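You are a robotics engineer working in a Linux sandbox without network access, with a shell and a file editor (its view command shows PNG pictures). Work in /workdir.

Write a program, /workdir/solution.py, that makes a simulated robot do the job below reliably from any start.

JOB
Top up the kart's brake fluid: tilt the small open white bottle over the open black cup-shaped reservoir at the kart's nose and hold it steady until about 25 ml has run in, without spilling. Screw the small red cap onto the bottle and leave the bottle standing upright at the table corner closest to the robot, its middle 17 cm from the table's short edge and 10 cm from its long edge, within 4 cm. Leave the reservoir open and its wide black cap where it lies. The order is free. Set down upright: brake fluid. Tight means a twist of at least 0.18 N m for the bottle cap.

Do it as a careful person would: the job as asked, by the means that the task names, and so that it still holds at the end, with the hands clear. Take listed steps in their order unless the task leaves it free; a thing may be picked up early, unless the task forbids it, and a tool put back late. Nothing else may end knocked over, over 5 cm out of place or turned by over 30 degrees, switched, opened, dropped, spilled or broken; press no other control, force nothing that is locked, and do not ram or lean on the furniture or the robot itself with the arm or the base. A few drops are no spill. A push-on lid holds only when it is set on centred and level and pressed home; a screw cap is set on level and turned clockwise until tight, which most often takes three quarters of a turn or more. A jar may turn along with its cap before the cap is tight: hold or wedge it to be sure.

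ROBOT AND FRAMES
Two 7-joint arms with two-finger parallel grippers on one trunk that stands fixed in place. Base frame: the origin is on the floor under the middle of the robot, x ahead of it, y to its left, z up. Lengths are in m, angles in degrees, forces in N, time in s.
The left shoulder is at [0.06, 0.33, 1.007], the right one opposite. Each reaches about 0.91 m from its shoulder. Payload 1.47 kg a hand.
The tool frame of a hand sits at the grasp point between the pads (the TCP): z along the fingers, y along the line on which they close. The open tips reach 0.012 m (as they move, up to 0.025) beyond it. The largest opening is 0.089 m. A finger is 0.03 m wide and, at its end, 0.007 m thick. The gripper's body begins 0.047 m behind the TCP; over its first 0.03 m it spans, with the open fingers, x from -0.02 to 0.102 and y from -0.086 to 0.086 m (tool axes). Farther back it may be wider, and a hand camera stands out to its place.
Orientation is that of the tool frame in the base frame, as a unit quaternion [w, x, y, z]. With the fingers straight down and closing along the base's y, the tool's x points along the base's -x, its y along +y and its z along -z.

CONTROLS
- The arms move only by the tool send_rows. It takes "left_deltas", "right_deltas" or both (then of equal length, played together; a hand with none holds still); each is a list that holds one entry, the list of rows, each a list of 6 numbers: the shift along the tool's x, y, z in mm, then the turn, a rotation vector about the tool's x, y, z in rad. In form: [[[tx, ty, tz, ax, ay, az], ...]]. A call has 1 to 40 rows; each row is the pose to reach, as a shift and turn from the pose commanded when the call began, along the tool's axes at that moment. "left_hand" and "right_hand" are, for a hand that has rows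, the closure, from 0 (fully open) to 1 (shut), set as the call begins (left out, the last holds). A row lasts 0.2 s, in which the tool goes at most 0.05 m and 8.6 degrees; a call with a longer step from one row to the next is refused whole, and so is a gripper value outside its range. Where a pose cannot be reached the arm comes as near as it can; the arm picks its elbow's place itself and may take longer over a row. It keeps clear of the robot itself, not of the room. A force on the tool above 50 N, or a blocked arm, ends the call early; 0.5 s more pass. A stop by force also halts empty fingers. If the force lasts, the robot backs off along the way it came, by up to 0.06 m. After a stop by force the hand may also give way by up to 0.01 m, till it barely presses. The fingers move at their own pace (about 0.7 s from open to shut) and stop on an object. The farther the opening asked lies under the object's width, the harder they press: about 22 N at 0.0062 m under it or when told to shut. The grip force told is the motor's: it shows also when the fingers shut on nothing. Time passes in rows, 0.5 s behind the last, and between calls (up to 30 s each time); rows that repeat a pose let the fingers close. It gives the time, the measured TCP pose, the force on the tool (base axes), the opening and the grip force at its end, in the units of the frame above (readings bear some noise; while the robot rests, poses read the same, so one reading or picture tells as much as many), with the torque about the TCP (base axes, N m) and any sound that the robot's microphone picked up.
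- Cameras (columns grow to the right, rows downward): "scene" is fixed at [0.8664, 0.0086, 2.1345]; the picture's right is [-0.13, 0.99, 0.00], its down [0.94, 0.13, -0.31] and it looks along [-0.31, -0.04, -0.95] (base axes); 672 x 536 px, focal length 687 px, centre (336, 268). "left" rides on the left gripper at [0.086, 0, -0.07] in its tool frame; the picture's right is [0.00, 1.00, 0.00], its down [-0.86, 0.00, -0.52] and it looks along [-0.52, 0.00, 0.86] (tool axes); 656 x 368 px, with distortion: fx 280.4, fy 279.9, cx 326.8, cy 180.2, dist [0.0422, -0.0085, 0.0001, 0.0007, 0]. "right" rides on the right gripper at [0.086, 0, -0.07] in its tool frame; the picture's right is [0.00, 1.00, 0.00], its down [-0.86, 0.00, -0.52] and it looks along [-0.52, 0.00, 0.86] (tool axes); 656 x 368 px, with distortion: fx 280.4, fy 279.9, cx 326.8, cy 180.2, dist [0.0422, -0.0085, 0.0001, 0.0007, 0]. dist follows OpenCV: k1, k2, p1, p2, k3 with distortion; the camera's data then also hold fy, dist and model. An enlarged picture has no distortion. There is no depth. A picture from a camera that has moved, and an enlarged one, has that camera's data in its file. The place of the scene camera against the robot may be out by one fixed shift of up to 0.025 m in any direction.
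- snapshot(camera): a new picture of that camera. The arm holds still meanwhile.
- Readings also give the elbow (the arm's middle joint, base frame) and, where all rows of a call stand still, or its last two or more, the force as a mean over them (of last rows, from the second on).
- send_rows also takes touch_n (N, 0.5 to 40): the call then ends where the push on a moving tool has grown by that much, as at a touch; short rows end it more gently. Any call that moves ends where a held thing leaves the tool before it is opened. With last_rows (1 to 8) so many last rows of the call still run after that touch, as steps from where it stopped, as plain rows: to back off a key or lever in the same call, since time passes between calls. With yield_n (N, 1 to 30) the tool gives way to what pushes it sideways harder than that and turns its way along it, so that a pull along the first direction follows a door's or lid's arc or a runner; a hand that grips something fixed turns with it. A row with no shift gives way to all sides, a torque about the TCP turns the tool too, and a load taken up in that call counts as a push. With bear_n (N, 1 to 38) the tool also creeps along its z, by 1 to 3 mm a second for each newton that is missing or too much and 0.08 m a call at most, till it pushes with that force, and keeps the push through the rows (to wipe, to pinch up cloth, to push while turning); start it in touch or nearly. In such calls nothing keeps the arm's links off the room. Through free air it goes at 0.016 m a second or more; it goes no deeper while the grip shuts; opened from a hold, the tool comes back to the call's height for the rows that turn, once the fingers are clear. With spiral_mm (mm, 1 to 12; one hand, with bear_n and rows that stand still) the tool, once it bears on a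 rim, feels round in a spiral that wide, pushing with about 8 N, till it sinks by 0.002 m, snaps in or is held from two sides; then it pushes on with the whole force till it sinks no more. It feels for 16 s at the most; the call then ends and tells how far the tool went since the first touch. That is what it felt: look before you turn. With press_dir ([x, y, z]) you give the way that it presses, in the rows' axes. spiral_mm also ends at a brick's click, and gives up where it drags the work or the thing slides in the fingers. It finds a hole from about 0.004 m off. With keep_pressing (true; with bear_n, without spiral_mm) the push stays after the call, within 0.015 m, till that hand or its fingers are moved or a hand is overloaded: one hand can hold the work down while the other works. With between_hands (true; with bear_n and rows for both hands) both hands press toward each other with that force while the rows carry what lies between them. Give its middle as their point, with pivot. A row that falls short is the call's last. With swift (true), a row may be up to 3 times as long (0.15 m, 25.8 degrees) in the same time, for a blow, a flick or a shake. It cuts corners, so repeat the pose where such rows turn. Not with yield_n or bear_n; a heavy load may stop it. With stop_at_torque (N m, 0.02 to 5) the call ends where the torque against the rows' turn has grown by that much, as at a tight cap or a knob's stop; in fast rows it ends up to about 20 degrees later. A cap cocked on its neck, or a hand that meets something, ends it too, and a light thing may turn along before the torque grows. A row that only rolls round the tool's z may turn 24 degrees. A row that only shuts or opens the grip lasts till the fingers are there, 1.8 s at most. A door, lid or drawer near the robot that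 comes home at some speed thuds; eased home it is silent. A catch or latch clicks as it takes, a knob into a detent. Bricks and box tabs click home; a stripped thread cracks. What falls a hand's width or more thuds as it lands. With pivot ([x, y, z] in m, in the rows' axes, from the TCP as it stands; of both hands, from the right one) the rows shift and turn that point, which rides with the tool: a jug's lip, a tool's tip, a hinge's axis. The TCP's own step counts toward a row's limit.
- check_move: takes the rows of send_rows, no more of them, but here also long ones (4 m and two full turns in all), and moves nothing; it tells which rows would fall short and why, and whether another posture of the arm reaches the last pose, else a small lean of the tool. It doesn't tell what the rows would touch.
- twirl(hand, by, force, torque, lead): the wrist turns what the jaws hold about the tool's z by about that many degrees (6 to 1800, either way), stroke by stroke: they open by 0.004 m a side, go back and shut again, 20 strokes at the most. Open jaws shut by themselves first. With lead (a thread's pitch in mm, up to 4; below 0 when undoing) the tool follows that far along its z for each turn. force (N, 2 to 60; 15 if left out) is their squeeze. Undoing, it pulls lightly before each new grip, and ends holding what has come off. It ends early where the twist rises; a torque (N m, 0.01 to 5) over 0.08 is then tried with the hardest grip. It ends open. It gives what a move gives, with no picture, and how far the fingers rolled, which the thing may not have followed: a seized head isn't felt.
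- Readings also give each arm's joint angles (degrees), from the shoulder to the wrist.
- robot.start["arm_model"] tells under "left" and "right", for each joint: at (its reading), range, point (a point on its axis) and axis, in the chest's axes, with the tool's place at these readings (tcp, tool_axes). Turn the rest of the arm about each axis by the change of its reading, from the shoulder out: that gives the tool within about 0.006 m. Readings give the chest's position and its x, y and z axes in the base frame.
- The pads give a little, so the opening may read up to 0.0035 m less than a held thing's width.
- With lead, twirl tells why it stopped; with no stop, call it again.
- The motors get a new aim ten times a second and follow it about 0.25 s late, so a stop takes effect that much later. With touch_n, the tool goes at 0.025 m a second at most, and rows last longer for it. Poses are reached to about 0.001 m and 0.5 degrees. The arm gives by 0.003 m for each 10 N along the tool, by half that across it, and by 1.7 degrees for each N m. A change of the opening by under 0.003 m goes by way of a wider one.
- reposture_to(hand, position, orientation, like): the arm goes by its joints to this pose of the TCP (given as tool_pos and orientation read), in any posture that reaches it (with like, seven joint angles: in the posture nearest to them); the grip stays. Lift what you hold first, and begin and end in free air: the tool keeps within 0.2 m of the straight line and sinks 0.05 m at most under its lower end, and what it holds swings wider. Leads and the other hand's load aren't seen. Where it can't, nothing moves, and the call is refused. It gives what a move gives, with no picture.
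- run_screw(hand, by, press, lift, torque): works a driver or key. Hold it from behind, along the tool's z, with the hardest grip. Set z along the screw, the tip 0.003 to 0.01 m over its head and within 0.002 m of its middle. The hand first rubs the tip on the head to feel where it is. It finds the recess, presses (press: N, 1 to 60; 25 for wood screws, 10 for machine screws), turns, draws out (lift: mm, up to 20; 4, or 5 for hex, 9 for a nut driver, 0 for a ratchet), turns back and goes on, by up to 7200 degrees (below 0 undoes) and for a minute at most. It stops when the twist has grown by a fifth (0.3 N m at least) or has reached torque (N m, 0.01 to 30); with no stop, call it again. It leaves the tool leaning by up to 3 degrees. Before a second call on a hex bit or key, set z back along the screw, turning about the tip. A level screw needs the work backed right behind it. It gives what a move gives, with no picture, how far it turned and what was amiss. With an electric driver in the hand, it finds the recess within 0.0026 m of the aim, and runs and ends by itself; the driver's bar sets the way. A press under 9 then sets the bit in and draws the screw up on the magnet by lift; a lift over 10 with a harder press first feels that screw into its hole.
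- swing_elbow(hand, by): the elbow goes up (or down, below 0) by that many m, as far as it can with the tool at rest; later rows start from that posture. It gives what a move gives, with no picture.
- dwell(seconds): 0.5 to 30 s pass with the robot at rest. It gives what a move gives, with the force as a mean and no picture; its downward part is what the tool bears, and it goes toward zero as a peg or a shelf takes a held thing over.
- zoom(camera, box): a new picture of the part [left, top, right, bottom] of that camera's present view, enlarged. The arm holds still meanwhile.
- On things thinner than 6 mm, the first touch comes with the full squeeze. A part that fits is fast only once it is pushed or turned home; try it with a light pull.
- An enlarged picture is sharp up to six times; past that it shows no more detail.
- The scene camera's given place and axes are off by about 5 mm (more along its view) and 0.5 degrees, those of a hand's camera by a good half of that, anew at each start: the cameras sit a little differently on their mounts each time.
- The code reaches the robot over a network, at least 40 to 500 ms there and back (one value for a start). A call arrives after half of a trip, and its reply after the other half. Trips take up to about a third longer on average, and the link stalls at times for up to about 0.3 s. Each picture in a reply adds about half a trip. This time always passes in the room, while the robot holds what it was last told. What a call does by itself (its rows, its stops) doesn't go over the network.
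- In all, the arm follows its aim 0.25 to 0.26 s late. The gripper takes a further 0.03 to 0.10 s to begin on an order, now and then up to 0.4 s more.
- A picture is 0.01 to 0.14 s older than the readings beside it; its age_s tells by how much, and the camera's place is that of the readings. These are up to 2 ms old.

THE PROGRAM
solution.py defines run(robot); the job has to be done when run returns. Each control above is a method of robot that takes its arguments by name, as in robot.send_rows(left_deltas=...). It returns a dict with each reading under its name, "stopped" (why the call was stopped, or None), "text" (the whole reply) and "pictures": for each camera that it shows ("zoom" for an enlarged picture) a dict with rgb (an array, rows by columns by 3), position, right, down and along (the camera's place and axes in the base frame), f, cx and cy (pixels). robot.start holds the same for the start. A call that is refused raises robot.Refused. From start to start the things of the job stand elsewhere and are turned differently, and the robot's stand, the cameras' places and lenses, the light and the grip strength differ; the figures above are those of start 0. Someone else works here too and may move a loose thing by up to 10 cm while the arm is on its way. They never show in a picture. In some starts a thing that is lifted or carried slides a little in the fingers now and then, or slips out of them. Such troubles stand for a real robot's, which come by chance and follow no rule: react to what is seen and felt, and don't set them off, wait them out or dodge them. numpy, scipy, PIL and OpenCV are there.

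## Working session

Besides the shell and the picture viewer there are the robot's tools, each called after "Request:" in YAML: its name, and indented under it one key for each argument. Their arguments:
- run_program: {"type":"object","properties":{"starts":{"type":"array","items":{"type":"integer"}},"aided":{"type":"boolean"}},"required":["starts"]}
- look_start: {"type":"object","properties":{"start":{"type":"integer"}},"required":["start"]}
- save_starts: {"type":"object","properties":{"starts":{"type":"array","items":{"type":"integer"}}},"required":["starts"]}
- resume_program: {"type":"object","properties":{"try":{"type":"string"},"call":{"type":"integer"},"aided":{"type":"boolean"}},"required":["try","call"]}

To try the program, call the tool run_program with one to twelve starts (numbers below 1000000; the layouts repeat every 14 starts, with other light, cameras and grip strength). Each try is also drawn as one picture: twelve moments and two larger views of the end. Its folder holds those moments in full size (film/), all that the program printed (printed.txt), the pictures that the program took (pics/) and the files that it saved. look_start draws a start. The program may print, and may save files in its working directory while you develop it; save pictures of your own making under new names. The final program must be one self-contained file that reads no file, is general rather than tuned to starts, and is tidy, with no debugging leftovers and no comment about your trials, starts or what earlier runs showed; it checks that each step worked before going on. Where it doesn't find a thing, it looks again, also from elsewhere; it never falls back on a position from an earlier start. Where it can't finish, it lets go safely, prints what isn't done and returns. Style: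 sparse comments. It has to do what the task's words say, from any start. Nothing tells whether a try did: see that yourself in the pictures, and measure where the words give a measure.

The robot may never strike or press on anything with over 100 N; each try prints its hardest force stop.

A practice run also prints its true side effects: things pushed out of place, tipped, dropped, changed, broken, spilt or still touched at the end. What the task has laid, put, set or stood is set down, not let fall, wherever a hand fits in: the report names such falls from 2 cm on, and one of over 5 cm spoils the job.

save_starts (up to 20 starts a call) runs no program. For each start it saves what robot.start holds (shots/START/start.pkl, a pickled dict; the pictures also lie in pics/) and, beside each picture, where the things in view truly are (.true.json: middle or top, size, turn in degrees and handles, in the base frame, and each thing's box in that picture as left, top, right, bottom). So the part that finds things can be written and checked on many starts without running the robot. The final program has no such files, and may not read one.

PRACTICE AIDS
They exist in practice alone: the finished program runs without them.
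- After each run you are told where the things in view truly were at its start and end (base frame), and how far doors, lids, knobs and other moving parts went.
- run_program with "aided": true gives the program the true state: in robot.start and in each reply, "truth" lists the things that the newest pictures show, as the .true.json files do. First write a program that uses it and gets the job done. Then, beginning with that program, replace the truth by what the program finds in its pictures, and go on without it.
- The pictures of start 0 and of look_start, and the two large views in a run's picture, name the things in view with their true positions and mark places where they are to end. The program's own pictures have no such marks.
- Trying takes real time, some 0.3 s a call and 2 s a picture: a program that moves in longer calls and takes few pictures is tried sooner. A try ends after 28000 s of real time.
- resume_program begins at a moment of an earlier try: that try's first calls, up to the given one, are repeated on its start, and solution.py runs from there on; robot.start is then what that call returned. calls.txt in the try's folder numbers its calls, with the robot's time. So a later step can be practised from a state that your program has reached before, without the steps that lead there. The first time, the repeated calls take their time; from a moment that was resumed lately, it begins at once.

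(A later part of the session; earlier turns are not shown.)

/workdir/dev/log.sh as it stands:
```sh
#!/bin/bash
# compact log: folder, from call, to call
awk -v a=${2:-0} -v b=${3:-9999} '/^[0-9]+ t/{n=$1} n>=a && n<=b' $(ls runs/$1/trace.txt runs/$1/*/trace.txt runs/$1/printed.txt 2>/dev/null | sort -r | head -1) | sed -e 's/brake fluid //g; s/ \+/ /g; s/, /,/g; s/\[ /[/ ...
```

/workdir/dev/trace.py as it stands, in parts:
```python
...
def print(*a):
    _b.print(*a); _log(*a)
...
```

Request:
run_program:
  starts: [1000,1001,1002,1003,1004,1005,1006,1007,1008,1009,1010,1011]

```text
start 1000: the program ran to its end; ended at 208 s after 141 calls; force stops 0; side effects: none; picture: runs/020_start1000/film.png
truly, at the start (base frame, m): brake fluid bottle middle [0.545, -0.117, 0.98], turned 78.0 degrees; brake fluid reservoir middle [0.665, 0.12, 1.152], turned -45.0 degrees; build table front strip top [0.686, -0.403, 0.92], turned -45.0 degrees; near front hub middle [0.744, -0.258, 1.09], turned to -0.0 degrees (shut 0.0, open 360.0)
truly, at the end (base frame, m): brake fluid bottle middle [0.511, -0.228, 0.98], turned 74.0 degrees; brake fluid reservoir middle [0.665, 0.12, 1.152], turned -45.0 degrees; build table front strip top [0.686, -0.403, 0.92], turned -45.0 degrees; bottle cap middle [0.511, -0.228, 1.034], turned -171.0 degrees; near tie rod middle [0.736, -0.086, 1.074], turned to -0.0 degrees (shut -20.0, open 20.0); near front hub middle [0.744, -0.258, 1.09], turned to -0.0 degrees (shut 0.0, open 360.0); near front spindle middle [0.761, -0.192, 1.076], turned to -0.0 degrees (shut -27.0, open 27.0); brake pedal middle [0.822, -0.037, 1.12], turned to -0.0 degrees (shut 0.0, open 14.0)
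truly, parts that move: near front hub turns from 0 (shut) to 360 (open) degrees: -0 at the start, -0 to -0 on the way, -0 at the end; near front spindle turns from -27 (shut) to 27 (open) degrees: -0 at the start, -0 to -0 on the way, -0 at the end; near tie rod turns from -20 (shut) to 20 (open) degrees: -0 at the start, -0 to -0 on the way, -0 at the end; brake pedal turns from 0 (shut) to 14 (open) degrees: -0 at the start, -0 to -0 on the way, -0 at the end; throttle pedal turns from 0 (shut) to 14 (open) degrees: -0 at the start, -0 to -0 on the way, -0 at the end; far tie rod turns from -20 (shut) to 20 (open) degrees: -0 at the start, -0 to -0 on the way, -0 at the end
Done: 25 ml have run in.

start 1001: the program ran to its end; ended at 183 s after 131 calls; force stops 0; side effects: none; picture: runs/020_start1001/film.png
truly, at the start (base frame, m): brake fluid bottle middle [0.614, -0.112, 0.98], turned 114.0 degrees; brake fluid reservoir middle [0.665, 0.12, 1.152], turned -45.0 degrees; build table front strip top [0.686, -0.403, 0.92], turned -45.0 degrees; near front hub middle [0.744, -0.258, 1.09], turned to -0.0 degrees (shut 0.0, open 360.0)
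truly, at the end (base frame, m): brake fluid bottle middle [0.506, -0.225, 0.98], turned 100.0 degrees; brake fluid reservoir middle [0.665, 0.12, 1.152], turned -45.0 degrees; build table front strip top [0.686, -0.403, 0.92], turned -45.0 degrees; bottle cap middle [0.506, -0.225, 1.034], turned -161.0 degrees; near front hub middle [0.744, -0.258, 1.09], turned to -0.0 degrees (shut 0.0, open 360.0); near tie rod middle [0.736, -0.086, 1.074], turned to -0.0 degrees (shut -20.0, open 20.0); near front spindle middle [0.761, -0.192, 1.076], turned to -0.0 degrees (shut -27.0, open 27.0); brake pedal middle [0.822, -0.037, 1.12], turned to -0.0 degrees (shut 0.0, open 14.0)
truly, parts that move: near front hub turns from 0 (shut) to 360 (open) degrees: -0 at the start, -0 to -0 on the way, -0 at the end; near front spindle turns from -27 (shut) to 27 (open) degrees: -0 at the start, -0 to -0 on the way, -0 at the end; near tie rod turns from -20 (shut) to 20 (open) degrees: -0 at the start, -0 to -0 on the way, -0 at the end; brake pedal turns from 0 (shut) to 14 (open) degrees: -0 at the start, -0 to -0 on the way, -0 at the end; throttle pedal turns from 0 (shut) to 14 (open) degrees: -0 at the start, -0 to -0 on the way, -0 at the end; far tie rod turns from -20 (shut) to 20 (open) degrees: -0 at the start, -0 to -0 on the way, -0 at the end
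Done: 25 ml have run in.

start 1002: the program ran to its end; ended at 173 s after 129 calls; force stops 0; side effects: none; picture: runs/020_start1002/film.png
truly, at the start (base frame, m): brake fluid bottle middle [0.583, -0.124, 0.98], turned 32.0 degrees; brake fluid reservoir middle [0.63, 0.155, 1.152], turned -45.0 degrees; build table front strip top [0.651, -0.368, 0.92], turned -45.0 degrees; near front hub middle [0.708, -0.222, 1.09], turned to -0.0 degrees (shut 0.0, open 360.0)
truly, at the end (base frame, m): brake fluid bottle middle [0.465, -0.188, 0.98], turned 21.0 degrees; brake fluid reservoir middle [0.63, 0.155, 1.152], turned -45.0 degrees; build table front strip top [0.651, -0.368, 0.92], turned -45.0 degrees; bottle cap middle [0.465, -0.188, 1.034], turned -170.0 degrees; near front hub middle [0.708, -0.222, 1.09], turned to -0.0 degrees (shut 0.0, open 360.0); near tie rod middle [0.701, -0.05, 1.074], turned to -0.0 degrees (shut -20.0, open 20.0); near front spindle middle [0.726, -0.157, 1.076], turned to -0.0 degrees (shut -27.0, open 27.0); brake pedal middle [0.787, -0.002, 1.12], turned to -0.0 degrees (shut 0.0, open 14.0)
truly, parts that move: near front hub turns from 0 (shut) to 360 (open) degrees: -0 at the start, -0 to -0 on the way, -0 at the end; near front spindle turns from -27 (shut) to 27 (open) degrees: -0 at the start, -0 to -0 on the way, -0 at the end; near tie rod turns from -20 (shut) to 20 (open) degrees: -0 at the start, -0 to -0 on the way, -0 at the end; brake pedal turns from 0 (shut) to 14 (open) degrees: -0 at the start, -0 to -0 on the way, -0 at the end; throttle pedal turns from 0 (shut) to 14 (open) degrees: -0 at the start, -0 to -0 on the way, -0 at the end; far tie rod turns from -20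 (shut) to 20 (open) degrees: -0 at the start, -0 to -0 on the way, -0 at the end
Done: 25 ml have run in.

start 1003: the program ran to its end; ended at 244 s after 171 calls; force stops 0; side effects: none; picture: runs/020_start1003/film.png
truly, at the start (base frame, m): brake fluid bottle middle [0.716, -0.116, 0.98], turned -168.0 degrees; brake fluid reservoir middle [0.701, 0.155, 1.152], turned -45.0 degrees; build table front strip top [0.721, -0.368, 0.92], turned -45.0 degrees
truly, at the end (base frame, m): brake fluid bottle middle [0.542, -0.189, 0.98], turned -177.0 degrees; brake fluid reservoir middle [0.701, 0.155, 1.152], turned -45.0 degrees; build table front strip top [0.721, -0.368, 0.92], turned -45.0 degrees; bottle cap middle [0.542, -0.189, 1.034], turned -164.0 degrees; near tie rod middle [0.771, -0.05, 1.074], turned to -0.0 degrees (shut -20.0, open 20.0); near front hub middle [0.779, -0.222, 1.09], turned to -0.0 degrees (shut 0.0, open 360.0); near front spindle middle [0.797, -0.157, 1.076], turned to -0.0 degrees (shut -27.0, open 27.0); brake pedal middle [0.857, -0.002, 1.12], turned to -0.0 degrees (shut 0.0, open 14.0)
truly, parts that move: near front hub turns from 0 (shut) to 360 (open) degrees: -0 at the start, -0 to -0 on the way, -0 at the end; near tie rod turns from -20 (shut) to 20 (open) degrees: -0 at the start, -0 to -0 on the way, -0 at the end; near front spindle turns from -27 (shut) to 27 (open) degrees: -0 at the start, -0 to -0 on the way, -0 at the end; brake pedal turns from 0 (shut) to 14 (open) degrees: -0 at the start, -0 to -0 on the way, -0 at the end; throttle pedal turns from 0 (shut) to 14 (open) degrees: -0 at the start, -0 to -0 on the way, -0 at the end; far tie rod turns from -20 (shut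) to 20 (open) degrees: -0 at the start, -0 to -0 on the way, -0 at the end
top_up: the bottle has slid too far down in the fingers
Done: 27 ml have run in.

start 1004: the program ran to its end; ended at 230 s after 128 calls; force stops 0; side effects: none; picture: runs/020_start1004/film.png
truly, at the start (base frame, m): brake fluid bottle middle [0.45, -0.154, 0.98], turned 29.0 degrees; brake fluid reservoir middle [0.63, 0.084, 1.152], turned -45.0 degrees; build table front strip top [0.651, -0.438, 0.92], turned -45.0 degrees; near front hub middle [0.708, -0.293, 1.09], turned to -0.0 degrees (shut 0.0, open 360.0); near front spindle middle [0.726, -0.228, 1.076], turned to -0.0 degrees (shut -27.0, open 27.0)
truly, at the end (base frame, m): brake fluid bottle middle [0.469, -0.264, 0.98], turned 19.0 degrees; brake fluid reservoir middle [0.63, 0.084, 1.152], turned -45.0 degrees; build table front strip top [0.651, -0.438, 0.92], turned -45.0 degrees; bottle cap middle [0.469, -0.264, 1.034], turned -167.0 degrees; near front hub middle [0.708, -0.293, 1.09], turned to -0.0 degrees (shut 0.0, open 360.0); near front spindle middle [0.726, -0.228, 1.076], turned to -0.0 degrees (shut -27.0, open 27.0); near tie rod middle [0.701, -0.121, 1.074], turned to -0.0 degrees (shut -20.0, open 20.0); brake pedal middle [0.787, -0.072, 1.12], turned to -0.0 degrees (shut 0.0, open 14.0)
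truly, parts that move: near front hub turns from 0 (shut) to 360 (open) degrees: -0 at the start, -0 to -0 on the way, -0 at the end; near front spindle turns from -27 (shut) to 27 (open) degrees: -0 at the start, -0 to -0 on the way, -0 at the end; near tie rod turns from -20 (shut) to 20 (open) degrees: -0 at the start, -0 to -0 on the way, -0 at the end; brake pedal turns from 0 (shut) to 14 (open) degrees: -0 at the start, -0 to -0 on the way, -0 at the end; throttle pedal turns from 0 (shut) to 14 (open) degrees: -0 at the start, -0 to -0 on the way, -0 at the end; far tie rod turns from -20 (shut) to 20 (open) degrees: -0 at the start, -0 to -0 on the way, -0 at the end
Done: 23 ml have run in.

start 1005: the program ran to its end; ended at 213 s after 126 calls; force stops 0; side effects: none; picture: runs/020_start1005/film.png
truly, at the start (base frame, m): brake fluid bottle middle [0.451, -0.01, 0.98], turned -144.0 degrees; brake fluid reservoir middle [0.63, 0.155, 1.152], turned -45.0 degrees; build table front strip top [0.651, -0.368, 0.92], turned -45.0 degrees; near front hub middle [0.708, -0.222, 1.09], turned to -0.0 degrees (shut 0.0, open 360.0)
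truly, at the end (base frame, m): brake fluid bottle middle [0.471, -0.195, 0.98], turned -156.0 degrees; brake fluid reservoir middle [0.63, 0.155, 1.152], turned -45.0 degrees; build table front strip top [0.651, -0.368, 0.92], turned -45.0 degrees; bottle cap middle [0.471, -0.195, 1.034], turned -169.0 degrees; near front hub middle [0.708, -0.222, 1.09], turned to -0.0 degrees (shut 0.0, open 360.0); near tie rod middle [0.701, -0.05, 1.074], turned to -0.0 degrees (shut -20.0, open 20.0); near front spindle middle [0.726, -0.157, 1.076], turned to -0.0 degrees (shut -27.0, open 27.0); brake pedal middle [0.787, -0.002, 1.12], turned to -0.0 degrees (shut 0.0, open 14.0)
truly, parts that move: near front hub turns from 0 (shut) to 360 (open) degrees: -0 at the start, -0 to -0 on the way, -0 at the end; near front spindle turns from -27 (shut) to 27 (open) degrees: -0 at the start, -0 to -0 on the way, -0 at the end; near tie rod turns from -20 (shut) to 20 (open) degrees: -0 at the start, -0 to -0 on the way, -0 at the end; brake pedal turns from 0 (shut) to 14 (open) degrees: -0 at the start, -0 to -0 on the way, -0 at the end; throttle pedal turns from 0 (shut) to 14 (open) degrees: -0 at the start, -0 to -0 on the way, -0 at the end; far tie rod turns from -20 (shut) to 20 (open) degrees: -0 at the start, -0 to -0 on the way, -0 at the end
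Done: 25 ml have run in.

start 1006: the program ran to its end; ended at 178 s after 132 calls; force stops 0; side effects: none; picture: runs/020_start1006/film.png
truly, at the start (base frame, m): brake fluid bottle middle [0.479, -0.035, 0.98], turned -24.0 degrees; brake fluid reservoir middle [0.63, 0.155, 1.152], turned -45.0 degrees; build table front strip top [0.651, -0.368, 0.92], turned -45.0 degrees; near front hub middle [0.708, -0.222, 1.09], turned to -0.0 degrees (shut 0.0, open 360.0)
truly, at the end (base frame, m): brake fluid bottle middle [0.466, -0.195, 0.98], turned -30.0 degrees; brake fluid reservoir middle [0.63, 0.155, 1.152], turned -45.0 degrees; build table front strip top [0.651, -0.368, 0.92], turned -45.0 degrees; bottle cap middle [0.466, -0.195, 1.034], turned -165.0 degrees; near front hub middle [0.708, -0.222, 1.09], turned to -0.0 degrees (shut 0.0, open 360.0); near tie rod middle [0.701, -0.05, 1.074], turned to -0.0 degrees (shut -20.0, open 20.0); near front spindle middle [0.726, -0.157, 1.076], turned to -0.0 degrees (shut -27.0, open 27.0); brake pedal middle [0.787, -0.002, 1.12], turned to -0.0 degrees (shut 0.0, open 14.0)
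truly, parts that move: near front hub turns from 0 (shut) to 360 (open) degrees: -0 at the start, -0 to -0 on the way, -0 at the end; near front spindle turns from -27 (shut) to 27 (open) degrees: -0 at the start, -0 to -0 on the way, -0 at the end; near tie rod turns from -20 (shut) to 20 (open) degrees: -0 at the start, -0 to -0 on the way, -0 at the end; brake pedal turns from 0 (shut) to 14 (open) degrees: -0 at the start, -0 to -0 on the way, -0 at the end; throttle pedal turns from 0 (shut) to 14 (open) degrees: -0 at the start, -0 to -0 on the way, -0 at the end; far tie rod turns from -20 (shut) to 20 (open) degrees: -0 at the start, -0 to -0 on the way, -0 at the end
Done: 25 ml have run in.

start 1007: the program ran to its end; ended at 187 s after 140 calls; force stops 0; side effects: none; picture: runs/020_start1007/film.png
truly, at the start (base frame, m): brake fluid bottle middle [0.588, -0.126, 0.98], turned -14.0 degrees; brake fluid reservoir middle [0.63, 0.155, 1.152], turned -45.0 degrees; build table front strip top [0.651, -0.368, 0.92], turned -45.0 degrees; near front hub middle [0.708, -0.222, 1.09], turned to -0.0 degrees (shut 0.0, open 360.0)
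truly, at the end (base frame, m): brake fluid bottle middle [0.471, -0.197, 0.98], turned -27.0 degrees; brake fluid reservoir middle [0.63, 0.155, 1.152], turned -45.0 degrees; build table front strip top [0.651, -0.368, 0.92], turned -45.0 degrees; bottle cap middle [0.471, -0.197, 1.034], turned -168.0 degrees; near front hub middle [0.708, -0.222, 1.09], turned to -0.0 degrees (shut 0.0, open 360.0); near tie rod middle [0.701, -0.05, 1.074], turned to -0.0 degrees (shut -20.0, open 20.0); near front spindle middle [0.726, -0.157, 1.076], turned to -0.0 degrees (shut -27.0, open 27.0); brake pedal middle [0.787, -0.002, 1.12], turned to -0.0 degrees (shut 0.0, open 14.0)
truly, parts that move: near front hub turns from 0 (shut) to 360 (open) degrees: -0 at the start, -0 to -0 on the way, -0 at the end; near front spindle turns from -27 (shut) to 27 (open) degrees: -0 at the start, -0 to -0 on the way, -0 at the end; near tie rod turns from -20 (shut) to 20 (open) degrees: -0 at the start, -0 to -0 on the way, -0 at the end; brake pedal turns from 0 (shut) to 14 (open) degrees: -0 at the start, -0 to -0 on the way, -0 at the end; throttle pedal turns from 0 (shut) to 14 (open) degrees: -0 at the start, -0 to -0 on the way, -0 at the end; far tie rod turns from -20 (shut) to 20 (open) degrees: -0 at the start, -0 to -0 on the way, -0 at the end
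Done: 26 ml have run in.

start 1008: the program ran to its end; ended at 208 s after 151 calls; force stops 0; side effects: spilled 4 ml or g; something was spilt; picture: runs/020_start1008/film.png
truly, at the start (base frame, m): brake fluid bottle middle [0.556, -0.091, 0.98], turned 40.0 degrees; brake fluid reservoir middle [0.63, 0.226, 1.152], turned -45.0 degrees; build table front strip top [0.651, -0.297, 0.92], turned -45.0 degrees; bottle cap middle [0.53, 0.092, 0.929], turned -45.0 degrees; near front hub middle [0.708, -0.152, 1.09], turned to -0.0 degrees (shut 0.0, open 360.0)
truly, at the end (base frame, m): brake fluid bottle middle [0.471, -0.123, 0.98], turned 1.0 degrees; brake fluid reservoir middle [0.63, 0.226, 1.152], turned -45.0 degrees; build table front strip top [0.651, -0.297, 0.92], turned -45.0 degrees; bottle cap middle [0.471, -0.123, 1.034], turned -170.0 degrees; near front hub middle [0.708, -0.152, 1.09], turned to -0.0 degrees (shut 0.0, open 360.0); near tie rod middle [0.701, 0.021, 1.074], turned to -0.0 degrees (shut -20.0, open 20.0); near front spindle middle [0.726, -0.086, 1.076], turned to -0.0 degrees (shut -27.0, open 27.0); brake pedal middle [0.787, 0.069, 1.12], turned to -0.0 degrees (shut 0.0, open 14.0)
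truly, parts that move: near front hub turns from 0 (shut) to 360 (open) degrees: -0 at the start, -0 to -0 on the way, -0 at the end; near tie rod turns from -20 (shut) to 20 (open) degrees: -0 at the start, -0 to -0 on the way, -0 at the end; near front spindle turns from -27 (shut) to 27 (open) degrees: -0 at the start, -0 to -0 on the way, -0 at the end; brake pedal turns from 0 (shut) to 14 (open) degrees: -0 at the start, -0 to -0 on the way, -0 at the end; throttle pedal turns from 0 (shut) to 14 (open) degrees: -0 at the start, -0 to -0 on the way, -0 at the end; far tie rod turns from -20 (shut) to 20 (open) degrees: -0 at the start, -0 to -0 on the way, -0 at the end
top_up: the left arm was stopped: stopped in row 8 (left hand): the held thing left the tool; the commanded pose is now the measured one
Done: 25 ml have run in.

start 1009: the program ran to its end; ended at 186 s after 126 calls; force stops 0; side effects: none; picture: runs/020_start1009/film.png
truly, at the start (base frame, m): brake fluid bottle middle [0.601, -0.116, 0.98], turned 147.0 degrees; brake fluid reservoir middle [0.63, 0.155, 1.152], turned -45.0 degrees; build table front strip top [0.651, -0.368, 0.92], turned -45.0 degrees; near front hub middle [0.708, -0.222, 1.09], turned to -0.0 degrees (shut 0.0, open 360.0)
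truly, at the end (base frame, m): brake fluid bottle middle [0.469, -0.2, 0.98], turned 134.0 degrees; brake fluid reservoir middle [0.63, 0.155, 1.152], turned -45.0 degrees; build table front strip top [0.651, -0.368, 0.92], turned -45.0 degrees; bottle cap middle [0.469, -0.2, 1.034], turned -172.0 degrees; near front hub middle [0.708, -0.222, 1.09], turned to -0.0 degrees (shut 0.0, open 360.0); near tie rod middle [0.701, -0.05, 1.074], turned to -0.0 degrees (shut -20.0, open 20.0); near front spindle middle [0.726, -0.157, 1.076], turned to -0.0 degrees (shut -27.0, open 27.0); brake pedal middle [0.787, -0.002, 1.12], turned to -0.0 degrees (shut 0.0, open 14.0)
truly, parts that move: near front hub turns from 0 (shut) to 360 (open) degrees: -0 at the start, -0 to -0 on the way, -0 at the end; near front spindle turns from -27 (shut) to 27 (open) degrees: -0 at the start, -0 to -0 on the way, -0 at the end; near tie rod turns from -20 (shut) to 20 (open) degrees: -0 at the start, -0 to -0 on the way, -0 at the end; brake pedal turns from 0 (shut) to 14 (open) degrees: -0 at the start, -0 to -0 on the way, -0 at the end; throttle pedal turns from 0 (shut) to 14 (open) degrees: -0 at the start, -0 to -0 on the way, -0 at the end; far tie rod turns from -20 (shut) to 20 (open) degrees: -0 at the start, -0 to -0 on the way, -0 at the end
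Done: 25 ml have run in.

start 1010: the program ran to its end; ended at 195 s after 133 calls; force stops 0; side effects: none; picture: runs/020_start1010/film.png
truly, at the start (base frame, m): brake fluid bottle middle [0.543, -0.141, 0.98], turned -16.0 degrees; brake fluid reservoir middle [0.595, 0.12, 1.152], turned -45.0 degrees; build table front strip top [0.615, -0.403, 0.92], turned -45.0 degrees; near front hub middle [0.673, -0.258, 1.09], turned to -0.0 degrees (shut 0.0, open 360.0); near front spindle middle [0.691, -0.192, 1.076], turned to -0.0 degrees (shut -27.0, open 27.0); near tie rod middle [0.665, -0.086, 1.074], turned to -0.0 degrees (shut -20.0, open 20.0)
truly, at the end (base frame, m): brake fluid bottle middle [0.438, -0.228, 0.98], turned -33.0 degrees; brake fluid reservoir middle [0.595, 0.12, 1.152], turned -45.0 degrees; build table front strip top [0.615, -0.403, 0.92], turned -45.0 degrees; bottle cap middle [0.438, -0.228, 1.034], turned 179.0 degrees; near front hub middle [0.673, -0.258, 1.09], turned to -0.0 degrees (shut 0.0, open 360.0); near front spindle middle [0.691, -0.192, 1.076], turned to -0.0 degrees (shut -27.0, open 27.0); near tie rod middle [0.665, -0.086, 1.074], turned to -0.0 degrees (shut -20.0, open 20.0); brake pedal middle [0.751, -0.037, 1.12], turned to -0.0 degrees (shut 0.0, open 14.0)
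truly, parts that move: near front hub turns from 0 (shut) to 360 (open) degrees: -0 at the start, -0 to -0 on the way, -0 at the end; near front spindle turns from -27 (shut) to 27 (open) degrees: -0 at the start, -0 to -0 on the way, -0 at the end; near tie rod turns from -20 (shut) to 20 (open) degrees: -0 at the start, -0 to -0 on the way, -0 at the end; brake pedal turns from 0 (shut) to 14 (open) degrees: -0 at the start, -0 to -0 on the way, -0 at the end; throttle pedal turns from 0 (shut) to 14 (open) degrees: -0 at the start, -0 to -0 on the way, -0 at the end; far tie rod turns from -20 (shut) to 20 (open) degrees: -0 at the start, -0 to -0 on the way, -0 at the end
Done: 25 ml have run in.

start 1011: the program ran to its end; ended at 258 s after 164 calls; force stops 0; side effects: none; picture: runs/020_start1011/film.png
truly, at the start (base frame, m): brake fluid bottle middle [0.56, -0.12, 0.98], turned -113.0 degrees; brake fluid reservoir middle [0.595, 0.12, 1.152], turned -45.0 degrees; build table front strip top [0.615, -0.403, 0.92], turned -45.0 degrees; near front hub middle [0.673, -0.258, 1.09], turned to -0.0 degrees (shut 0.0, open 360.0); near front spindle middle [0.691, -0.192, 1.076], turned to -0.0 degrees (shut -27.0, open 27.0); near tie rod middle [0.665, -0.086, 1.074], turned to -0.0 degrees (shut -20.0, open 20.0)
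truly, at the end (base frame, m): brake fluid bottle middle [0.437, -0.23, 0.98], turned -136.0 degrees; brake fluid reservoir middle [0.595, 0.12, 1.152], turned -45.0 degrees; build table front strip top [0.615, -0.403, 0.92], turned -45.0 degrees; bottle cap middle [0.437, -0.23, 1.034], turned -169.0 degrees; near front hub middle [0.673, -0.258, 1.09], turned to -0.0 degrees (shut 0.0, open 360.0); near front spindle middle [0.691, -0.192, 1.076], turned to -0.0 degrees (shut -27.0, open 27.0); near tie rod middle [0.665, -0.086, 1.074], turned to -0.0 degrees (shut -20.0, open 20.0); brake pedal middle [0.751, -0.037, 1.12], turned to -0.0 degrees (shut 0.0, open 14.0)
truly, parts that move: near front hub turns from 0 (shut) to 360 (open) degrees: -0 at the start, -0 to -0 on the way, -0 at the end; near front spindle turns from -27 (shut) to 27 (open) degrees: -0 at the start, -0 to -0 on the way, -0 at the end; near tie rod turns from -20 (shut) to 20 (open) degrees: -0 at the start, -0 to -0 on the way, -0 at the end; brake pedal turns from 0 (shut) to 14 (open) degrees: -0 at the start, -0 to -0 on the way, -0 at the end; throttle pedal turns from 0 (shut) to 14 (open) degrees: -0 at the start, -0 to -0 on the way, -0 at the end; far tie rod turns from -20 (shut) to 20 (open) degrees: -0 at the start, -0 to -0 on the way, -0 at the end
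top_up: the bottle has slid too far down in the fingers
Done: 26 ml have run in.
```

```bash
cd /workdir && python3 dev/summ.py 020; W=230 dev/log.sh 020_start1008 8 48
```

```text
020_start1000 heldx -63..-52 z 3..9 pitch -11..-5 q 0.65 0.78 0.59 looks B7 K3 spiral 1 tw 0.54/0.54 F9 Done: 25 ml have run in.
020_start1001 heldx -56..-51 z 4..9 pitch -6..-5 q 0.66 0.75 0.82 looks B7 K3 spiral 0 tw 0.33/0.33 F4 Done: 25 ml have run in.
020_start1002 heldx -54..-51 z 4..9 pitch -6..-5 q 0.67 0.75 0.83 looks B7 K3 spiral 0 tw 0.32/0.32 F6 Done: 25 ml have run in.
020_start1003 heldx -88..-52 z 6..16 pitch -10..-5 q 0.64 0.6 0.8 looks B10 K3 spiral 0 tw 0.33/0.33 F5 top_up: the bottle has slid too far down in the fingers|Done: 27 ml have run in.
020_start1004 heldx -62..-51 z 6..8 pitch -9..-5 q 0.65 0.76 0.74 looks B7 K3 spiral 1 tw 0.31/0.31 F6 Done: 23 ml have run in.
020_start1005 heldx -58..-53 z 3..5 pitch -5..-5 q 0.57 0.74 0.87 looks B7 K3 spiral 0 tw 0.31/0.31 F6 Done: 25 ml have run in.
020_start1006 heldx -56..-52 z 6..7 pitch -6..-5 q 0.66 0.76 0.81 looks B7 K3 spiral 1 tw 0.33/0.33 F6 Done: 25 ml have run in.
020_start1007 heldx -54..-51 z 4..4 pitch -5..-5 q 0.67 0.76 0.81 looks B7 K3 spiral 0 tw 0.32/0.32 F5 Done: 26 ml have run in.
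020_start1008 heldx -58..-51 z 4..8 pitch -9..-5 q 0.63 0.77 0.83 looks B10 K3 spiral 0 tw 0.31/0.31 F5 top_up: the left arm was stopped: stopped in row 8 (left hand): the held thing left the to|Done: 25 ml have run in.
020_start1009 heldx -57..-49 z 6..7 pitch -5..-5 q 0.66 0.75 0.85 looks B7 K3 spiral 0 tw 0.33/0.33 F5 Done: 25 ml have run in.
020_start1010 heldx -56..-52 z 5..6 pitch -5..-5 q 0.66 0.77 0.82 looks B7 K3 spiral 0 tw 0.32/0.32 F4 Done: 25 ml have run in.
020_start1011 heldx -82..-51 z 1..10 pitch -10..-5 q 0.65 0.72 0.78 looks B10 K3 spiral 1 tw 0.32/0.32 F3 top_up: the bottle has slid too far down in the fingers|Done: 26 ml have run in.
8 t16.0 top_up repo R [0.4202,-0.3595,1.3201] q[-37,-32,-5,115,67,94,-84] F[0.1,-0.2,-0.3] T[0.0,0.0,-0.01] op0.0887/0.0
9 t16.0 seek snap scene
 find_bottle -> foot [0.5674 -0.0782 0.9234] axis [0.0001 0.] q0.80
10 t19.2 grasp_bottle repo L [0.4397,0.0382,1.1994] q[17,-33,30,137,-86,39,111] F[-1.0,-0.6,-0.9] T[0.01,-0.01,0.03] op0.0887/0.1
11 t21.0 grasp_bottle send L [0.4433,-0.0434,1.0904] q[16,-17,38,138,-116,41,140] F[-0.4,0.1,-0.5] T[-0.01,-0.01,0.02] op0.0887/0.0
12 t21.0 see_bottle snap left
 find_bottle -> foot [0.5561 -0.0907 0.9187] axis [-0.0001 0.0001] q0.88
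13 t23.2 grasp_bottle send L [0.4673,-0.0653,0.9748] q[17,8,41,138,-131,63,150] F[0.2,-0.5,0.7] T[-0.02,-0.02,0.01] op0.0887/0.1
14 t23.2 see_bottle snap left
 find_bottle -> foot [0.5575 -0.0908 0.9173] axis [-0.0001 0.0001] q0.81
15 t26.1 grasp_bottle send L [0.5584,-0.0915,0.9765] q[15,21,37,122,-140,59,145] F[0.6,-0.4,0.4] T[-0.01,0.01,0.0] op0.0887/0.1
16 t26.1 see_bottle snap left
 find_bottle -> foot [0.5581 -0.0914 0.9197] axis [-0.0001 0.0001] q0.93
17 t28.4 grasp_bottle send L [0.5584,-0.0915,0.9764] q[15,21,37,122,-140,59,144] F[0.2,0.4,0.1] T[-0.01,-0.04,0.01] op0.0584/27.9
18 t28.4 check_bottle snap left
 check_bottle -> [0.5583 -0.0909 1.0401] held [-0.0561 -0.0001 0.0049] [0.9961 -0.0046 -0.0882] q0.91
19 t30.3 lift_bottle send L [0.5193,-0.0787,1.0031] q[14,11,39,129,-134,57,145] F[0.5,-0.3,-1.4] T[-0.01,-0.01,-0.01] op0.0579/26.6
20 t30.3 check_bottle snap left
 check_bottle -> [0.5191 -0.079 1.0668] held [-0.0561 0.0006 0.0048] [0.9962 -0.0029 -0.087] q0.87
21 t33.1 lift_bottle send L [0.4418,0.0373,1.199] q[16,-34,30,137,-88,37,112] F[-0.3,0.3,-1.1] T[0.0,0.0,0.01] op0.0/20.8 STOP[r8 the held thing left the tool; the commanded pose is now the measured one]
top_up: the left arm was stopped: r8 the held thing left the tool; the commanded pose is now the measured one
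22 t34.3 clear_right send R [0.4202,-0.3596,1.3201] q[-37,-32,-5,115,66,94,-84] F[0.6,-0.1,-0.5] T[0.0,-0.01,0.01] op0.0581/0.0
23 t35.2 clear_right send R [0.4202,-0.3596,1.3201] q[-37,-32,-5,115,66,94,-84] F[0.3,0.1,-0.8] T[-0.01,0.0,0.01] op0.0581/0.1
24 t37.6 clear_left send L [0.4414,0.301,1.2585] q[12,-56,4,148,-81,36,87] F[0.1,-0.9,-0.2] T[0.02,0.03,-0.02] op0.0/21.5
25 t38.5 top_up repo R [0.4202,-0.3597,1.32] q[-37,-32,-5,115,66,94,-84] F[0.2,-0.4,-0.7] T[-0.01,0.04,-0.03] op0.0581/0.0
26 t38.5 seek snap scene
 find_bottle -> foot [0.5151 -0.0178 0.9231] axis [0.0001 0.] q0.80
27 t42.1 grasp_bottle repo L [0.4399,0.0405,1.1999] q[16,-34,30,138,-86,38,111] F[0.3,-0.6,0.3] T[-0.02,0.0,0.01] op0.0/21.2
28 t43.7 grasp_bottle send L [0.3885,0.0138,1.0907] q[21,-36,34,152,-108,34,138] F[0.2,-0.4,-0.4] T[-0.01,0.05,-0.03] op0.0888/0.1
29 t43.7 see_bottle snap left
 find_bottle -> foot [0.5053 -0.0322 0.9214] axis [-0.0001 0.0001] q0.89
30 t45.8 grasp_bottle send L [0.4202,-0.0105,0.9771] q[17,-8,43,151,-125,58,156] F[-0.5,0.5,0.3] T[-0.04,0.04,-0.04] op0.0888/0.0
31 t45.8 see_bottle snap left
 find_bottle -> foot [0.5058 -0.0325 0.9203] axis [-0.0001 0.] q0.83
32 t48.5 grasp_bottle send L [0.5047,-0.033,0.975] q[12,7,39,138,-137,58,152] F[0.3,-0.2,0.7] T[0.01,0.05,0.0] op0.0888/0.0
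33 t48.5 see_bottle snap left
 find_bottle -> foot [0.5063 -0.0327 0.9198] axis [-0.0001 0.0001] q0.94
34 t51.5 grasp_bottle send L [0.5046,-0.0338,0.9744] q[12,7,39,138,-137,59,152] F[0.5,0.5,0.3] T[0.01,0.03,0.0] op0.0585/27.7
35 t51.5 check_bottle snap left
 check_bottle -> [0.5056 -0.0346 1.0401] held [-0.0539 0.0005 0.0064] [0.9956 0.0009 -0.094] q0.91
36 t53.4 lift_bottle send L [0.4662,-0.0217,0.9993] q[14,-4,40,143,-131,54,153] F[-0.2,0.1,-1.2] T[-0.02,-0.01,0.01] op0.0585/27.9
37 t53.4 check_bottle snap left
 check_bottle -> [0.4677 -0.022 1.0651] held [-0.0538 0. 0.0068] [0.9955 -0.0006 -0.0943] q0.87
38 t55.7 lift_bottle send L [0.4376,0.0398,1.1995] q[15,-35,31,138,-85,38,110] F[0.4,0.4,-2.7] T[-0.01,-0.01,-0.01] op0.0585/28.0
39 t58.4 top_up send L [0.5997,0.3316,1.282] q[0,-23,1,122,-100,20,103] F[0.1,0.2,-1.1] T[0.0,0.0,0.0] op0.058/26.0
40 t61.6 watch_reservoir send R [0.5842,0.11,1.3133] q[-18,14,63,84,31,28,-48] F[0.0,0.7,-0.2] T[-0.04,-0.01,-0.01] op0.0581/0.0
41 t61.6 watch_reservoir snap right
 find_reservoir -> [array([0.6363,0.2291,1.182]),array([0.6203,0.2031,1.182]),array([0.6703,0.1971,1.182])]
42 t61.6 watch_reservoir zoom right
 watch_reservoir -> [260,161,380,237] rim [0.6346 0.2272 1.1847] err [0.0117 0.0159 0.] goal [0.4712 -0.1214 0.92] depth 0.0265 edge 0.68
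43 t68.0 pour dwel 
 spill_tilt -> 74.45913849741764
44 t68.0 check_bottle snap left
 check_bottle -> [0.5986 0.3314 1.3474] held [-0.0538 0.0002 0.0069] [0.9934 -0.0026 -0.1149] q0.81
45 t68.0 gauge zoom right
 gauge -> 68.0 POURED 0.2 tilt 1.7 edge 0.67
46 t72.8 pour send L [0.6105,0.2945,1.2155] q[-1,-18,13,127,-109,38,45] F[0.1,0.1,-2.2] T[-0.01,-0.03,0.03] op0.058/26.6
47 t72.8 check_bottle snap left
 check_bottle -> [0.6318 0.2338 1.2328] held [-0.053 0.0006 0.007] [0.9935 -0.0004 -0.1134] q0.70
48 t72.8 gauge zoom right
 gauge -> 72.8 POURED -0.0 tilt 74.5 edge 0.64
```

View /workdir/runs/020_start1008/film.png

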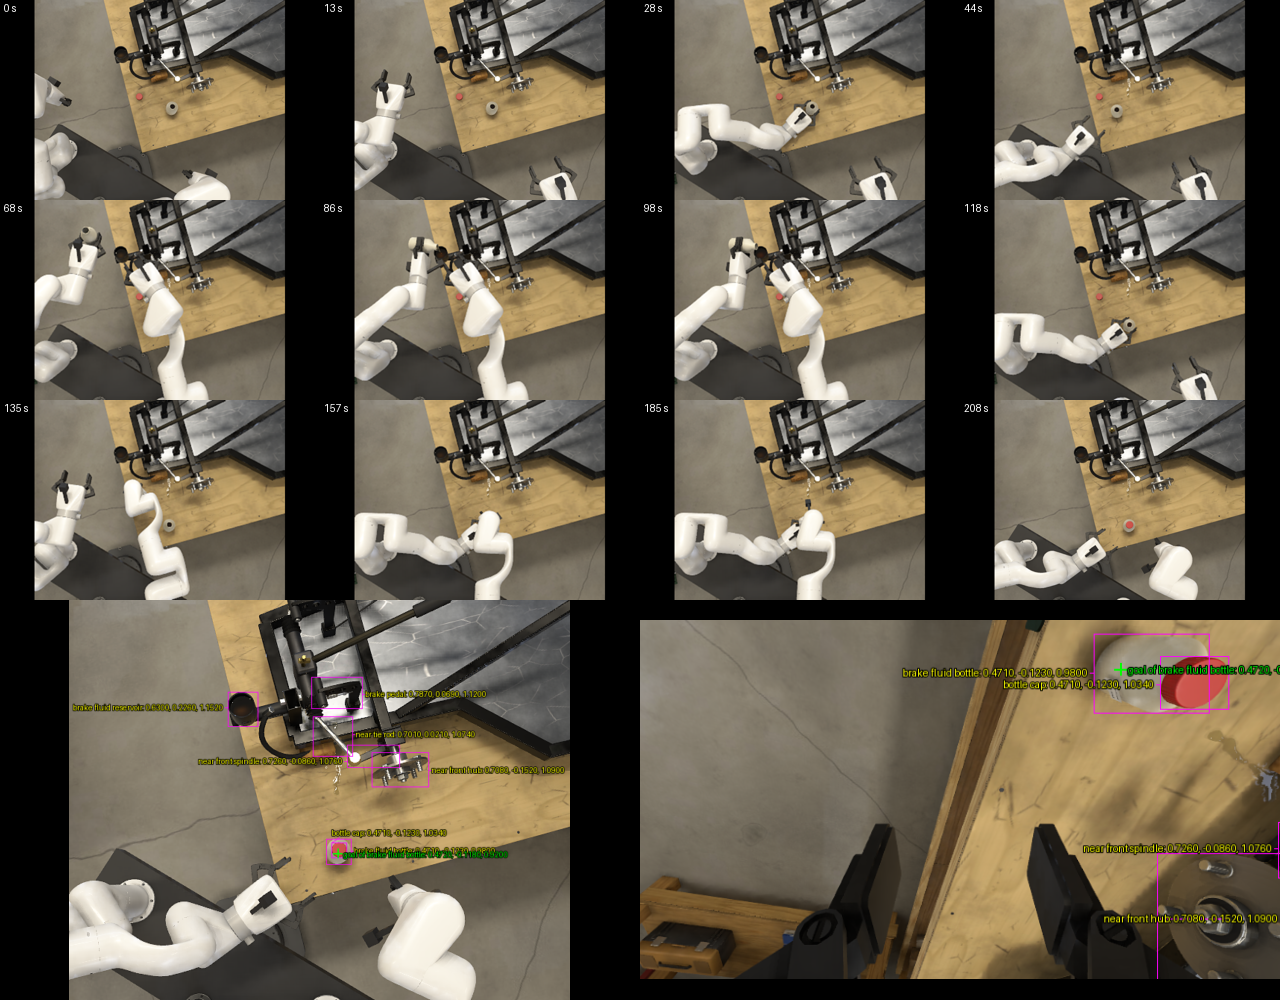

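```bash
cd /workdir && ls runs/020_start1008/pics | head -30 | tr '\n' ' '; ls runs/020_start1008/film; sed -n 18,23p runs/020_start1008/calls.txt | cut -c1-300; python3 - <<'E'
from PIL import Image
import glob
fs=sorted(glob.glob('/workdir/runs/020_start1008/pics/*scene.png'))
print(fs)
ims=[Image.open(f).crop((230,120,480,400)).resize((500,560),Image.LANCZOS) for f in fs[2:5]]
m=Image.new('RGB',(1500,560))
for i,im in enumerate(ims): m.paste(im,(500*i,0))
m.save('/workdir/view/m.png')
E
```

```text
000_left.json 000_left.png 000_right.json 000_right.png 000_scene.json 000_scene.png 009_scene.json 009_scene.png 011_scene.json 011_scene.png 014_left.json 014_left.png 017_left.json 017_left.png 019_left.json 019_left.png 022_left.json 022_left.png 024_left.json 024_left.png 031_scene.json 031_scene.png 035_left.json 035_left.png 037_left.json 037_left.png 039_left.json 039_left.png 042_left.json 042_left.png 00_0s.png
01_13s.png
02_28s.png
03_44s.png
04_68s.png
05_86s.png
06_98s.png
07_118s.png
08_135s.png
09_157s.png
10_185s.png
11_208s.png
18 28.6 s snapshot
19 30.3 s send_rows
20 30.5 s snapshot
21 33.1 s send_rows
22 34.3 s send_rows
23 35.2 s send_rows
['/workdir/runs/020_start1008/pics/000_scene.png', '/workdir/runs/020_start1008/pics/009_scene.png', '/workdir/runs/020_start1008/pics/011_scene.png', '/workdir/runs/020_start1008/pics/031_scene.png', '/workdir/runs/020_start1008/pics/111_scene.png', '/workdir/runs/020_start1008/pics/123_scene.png']
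```

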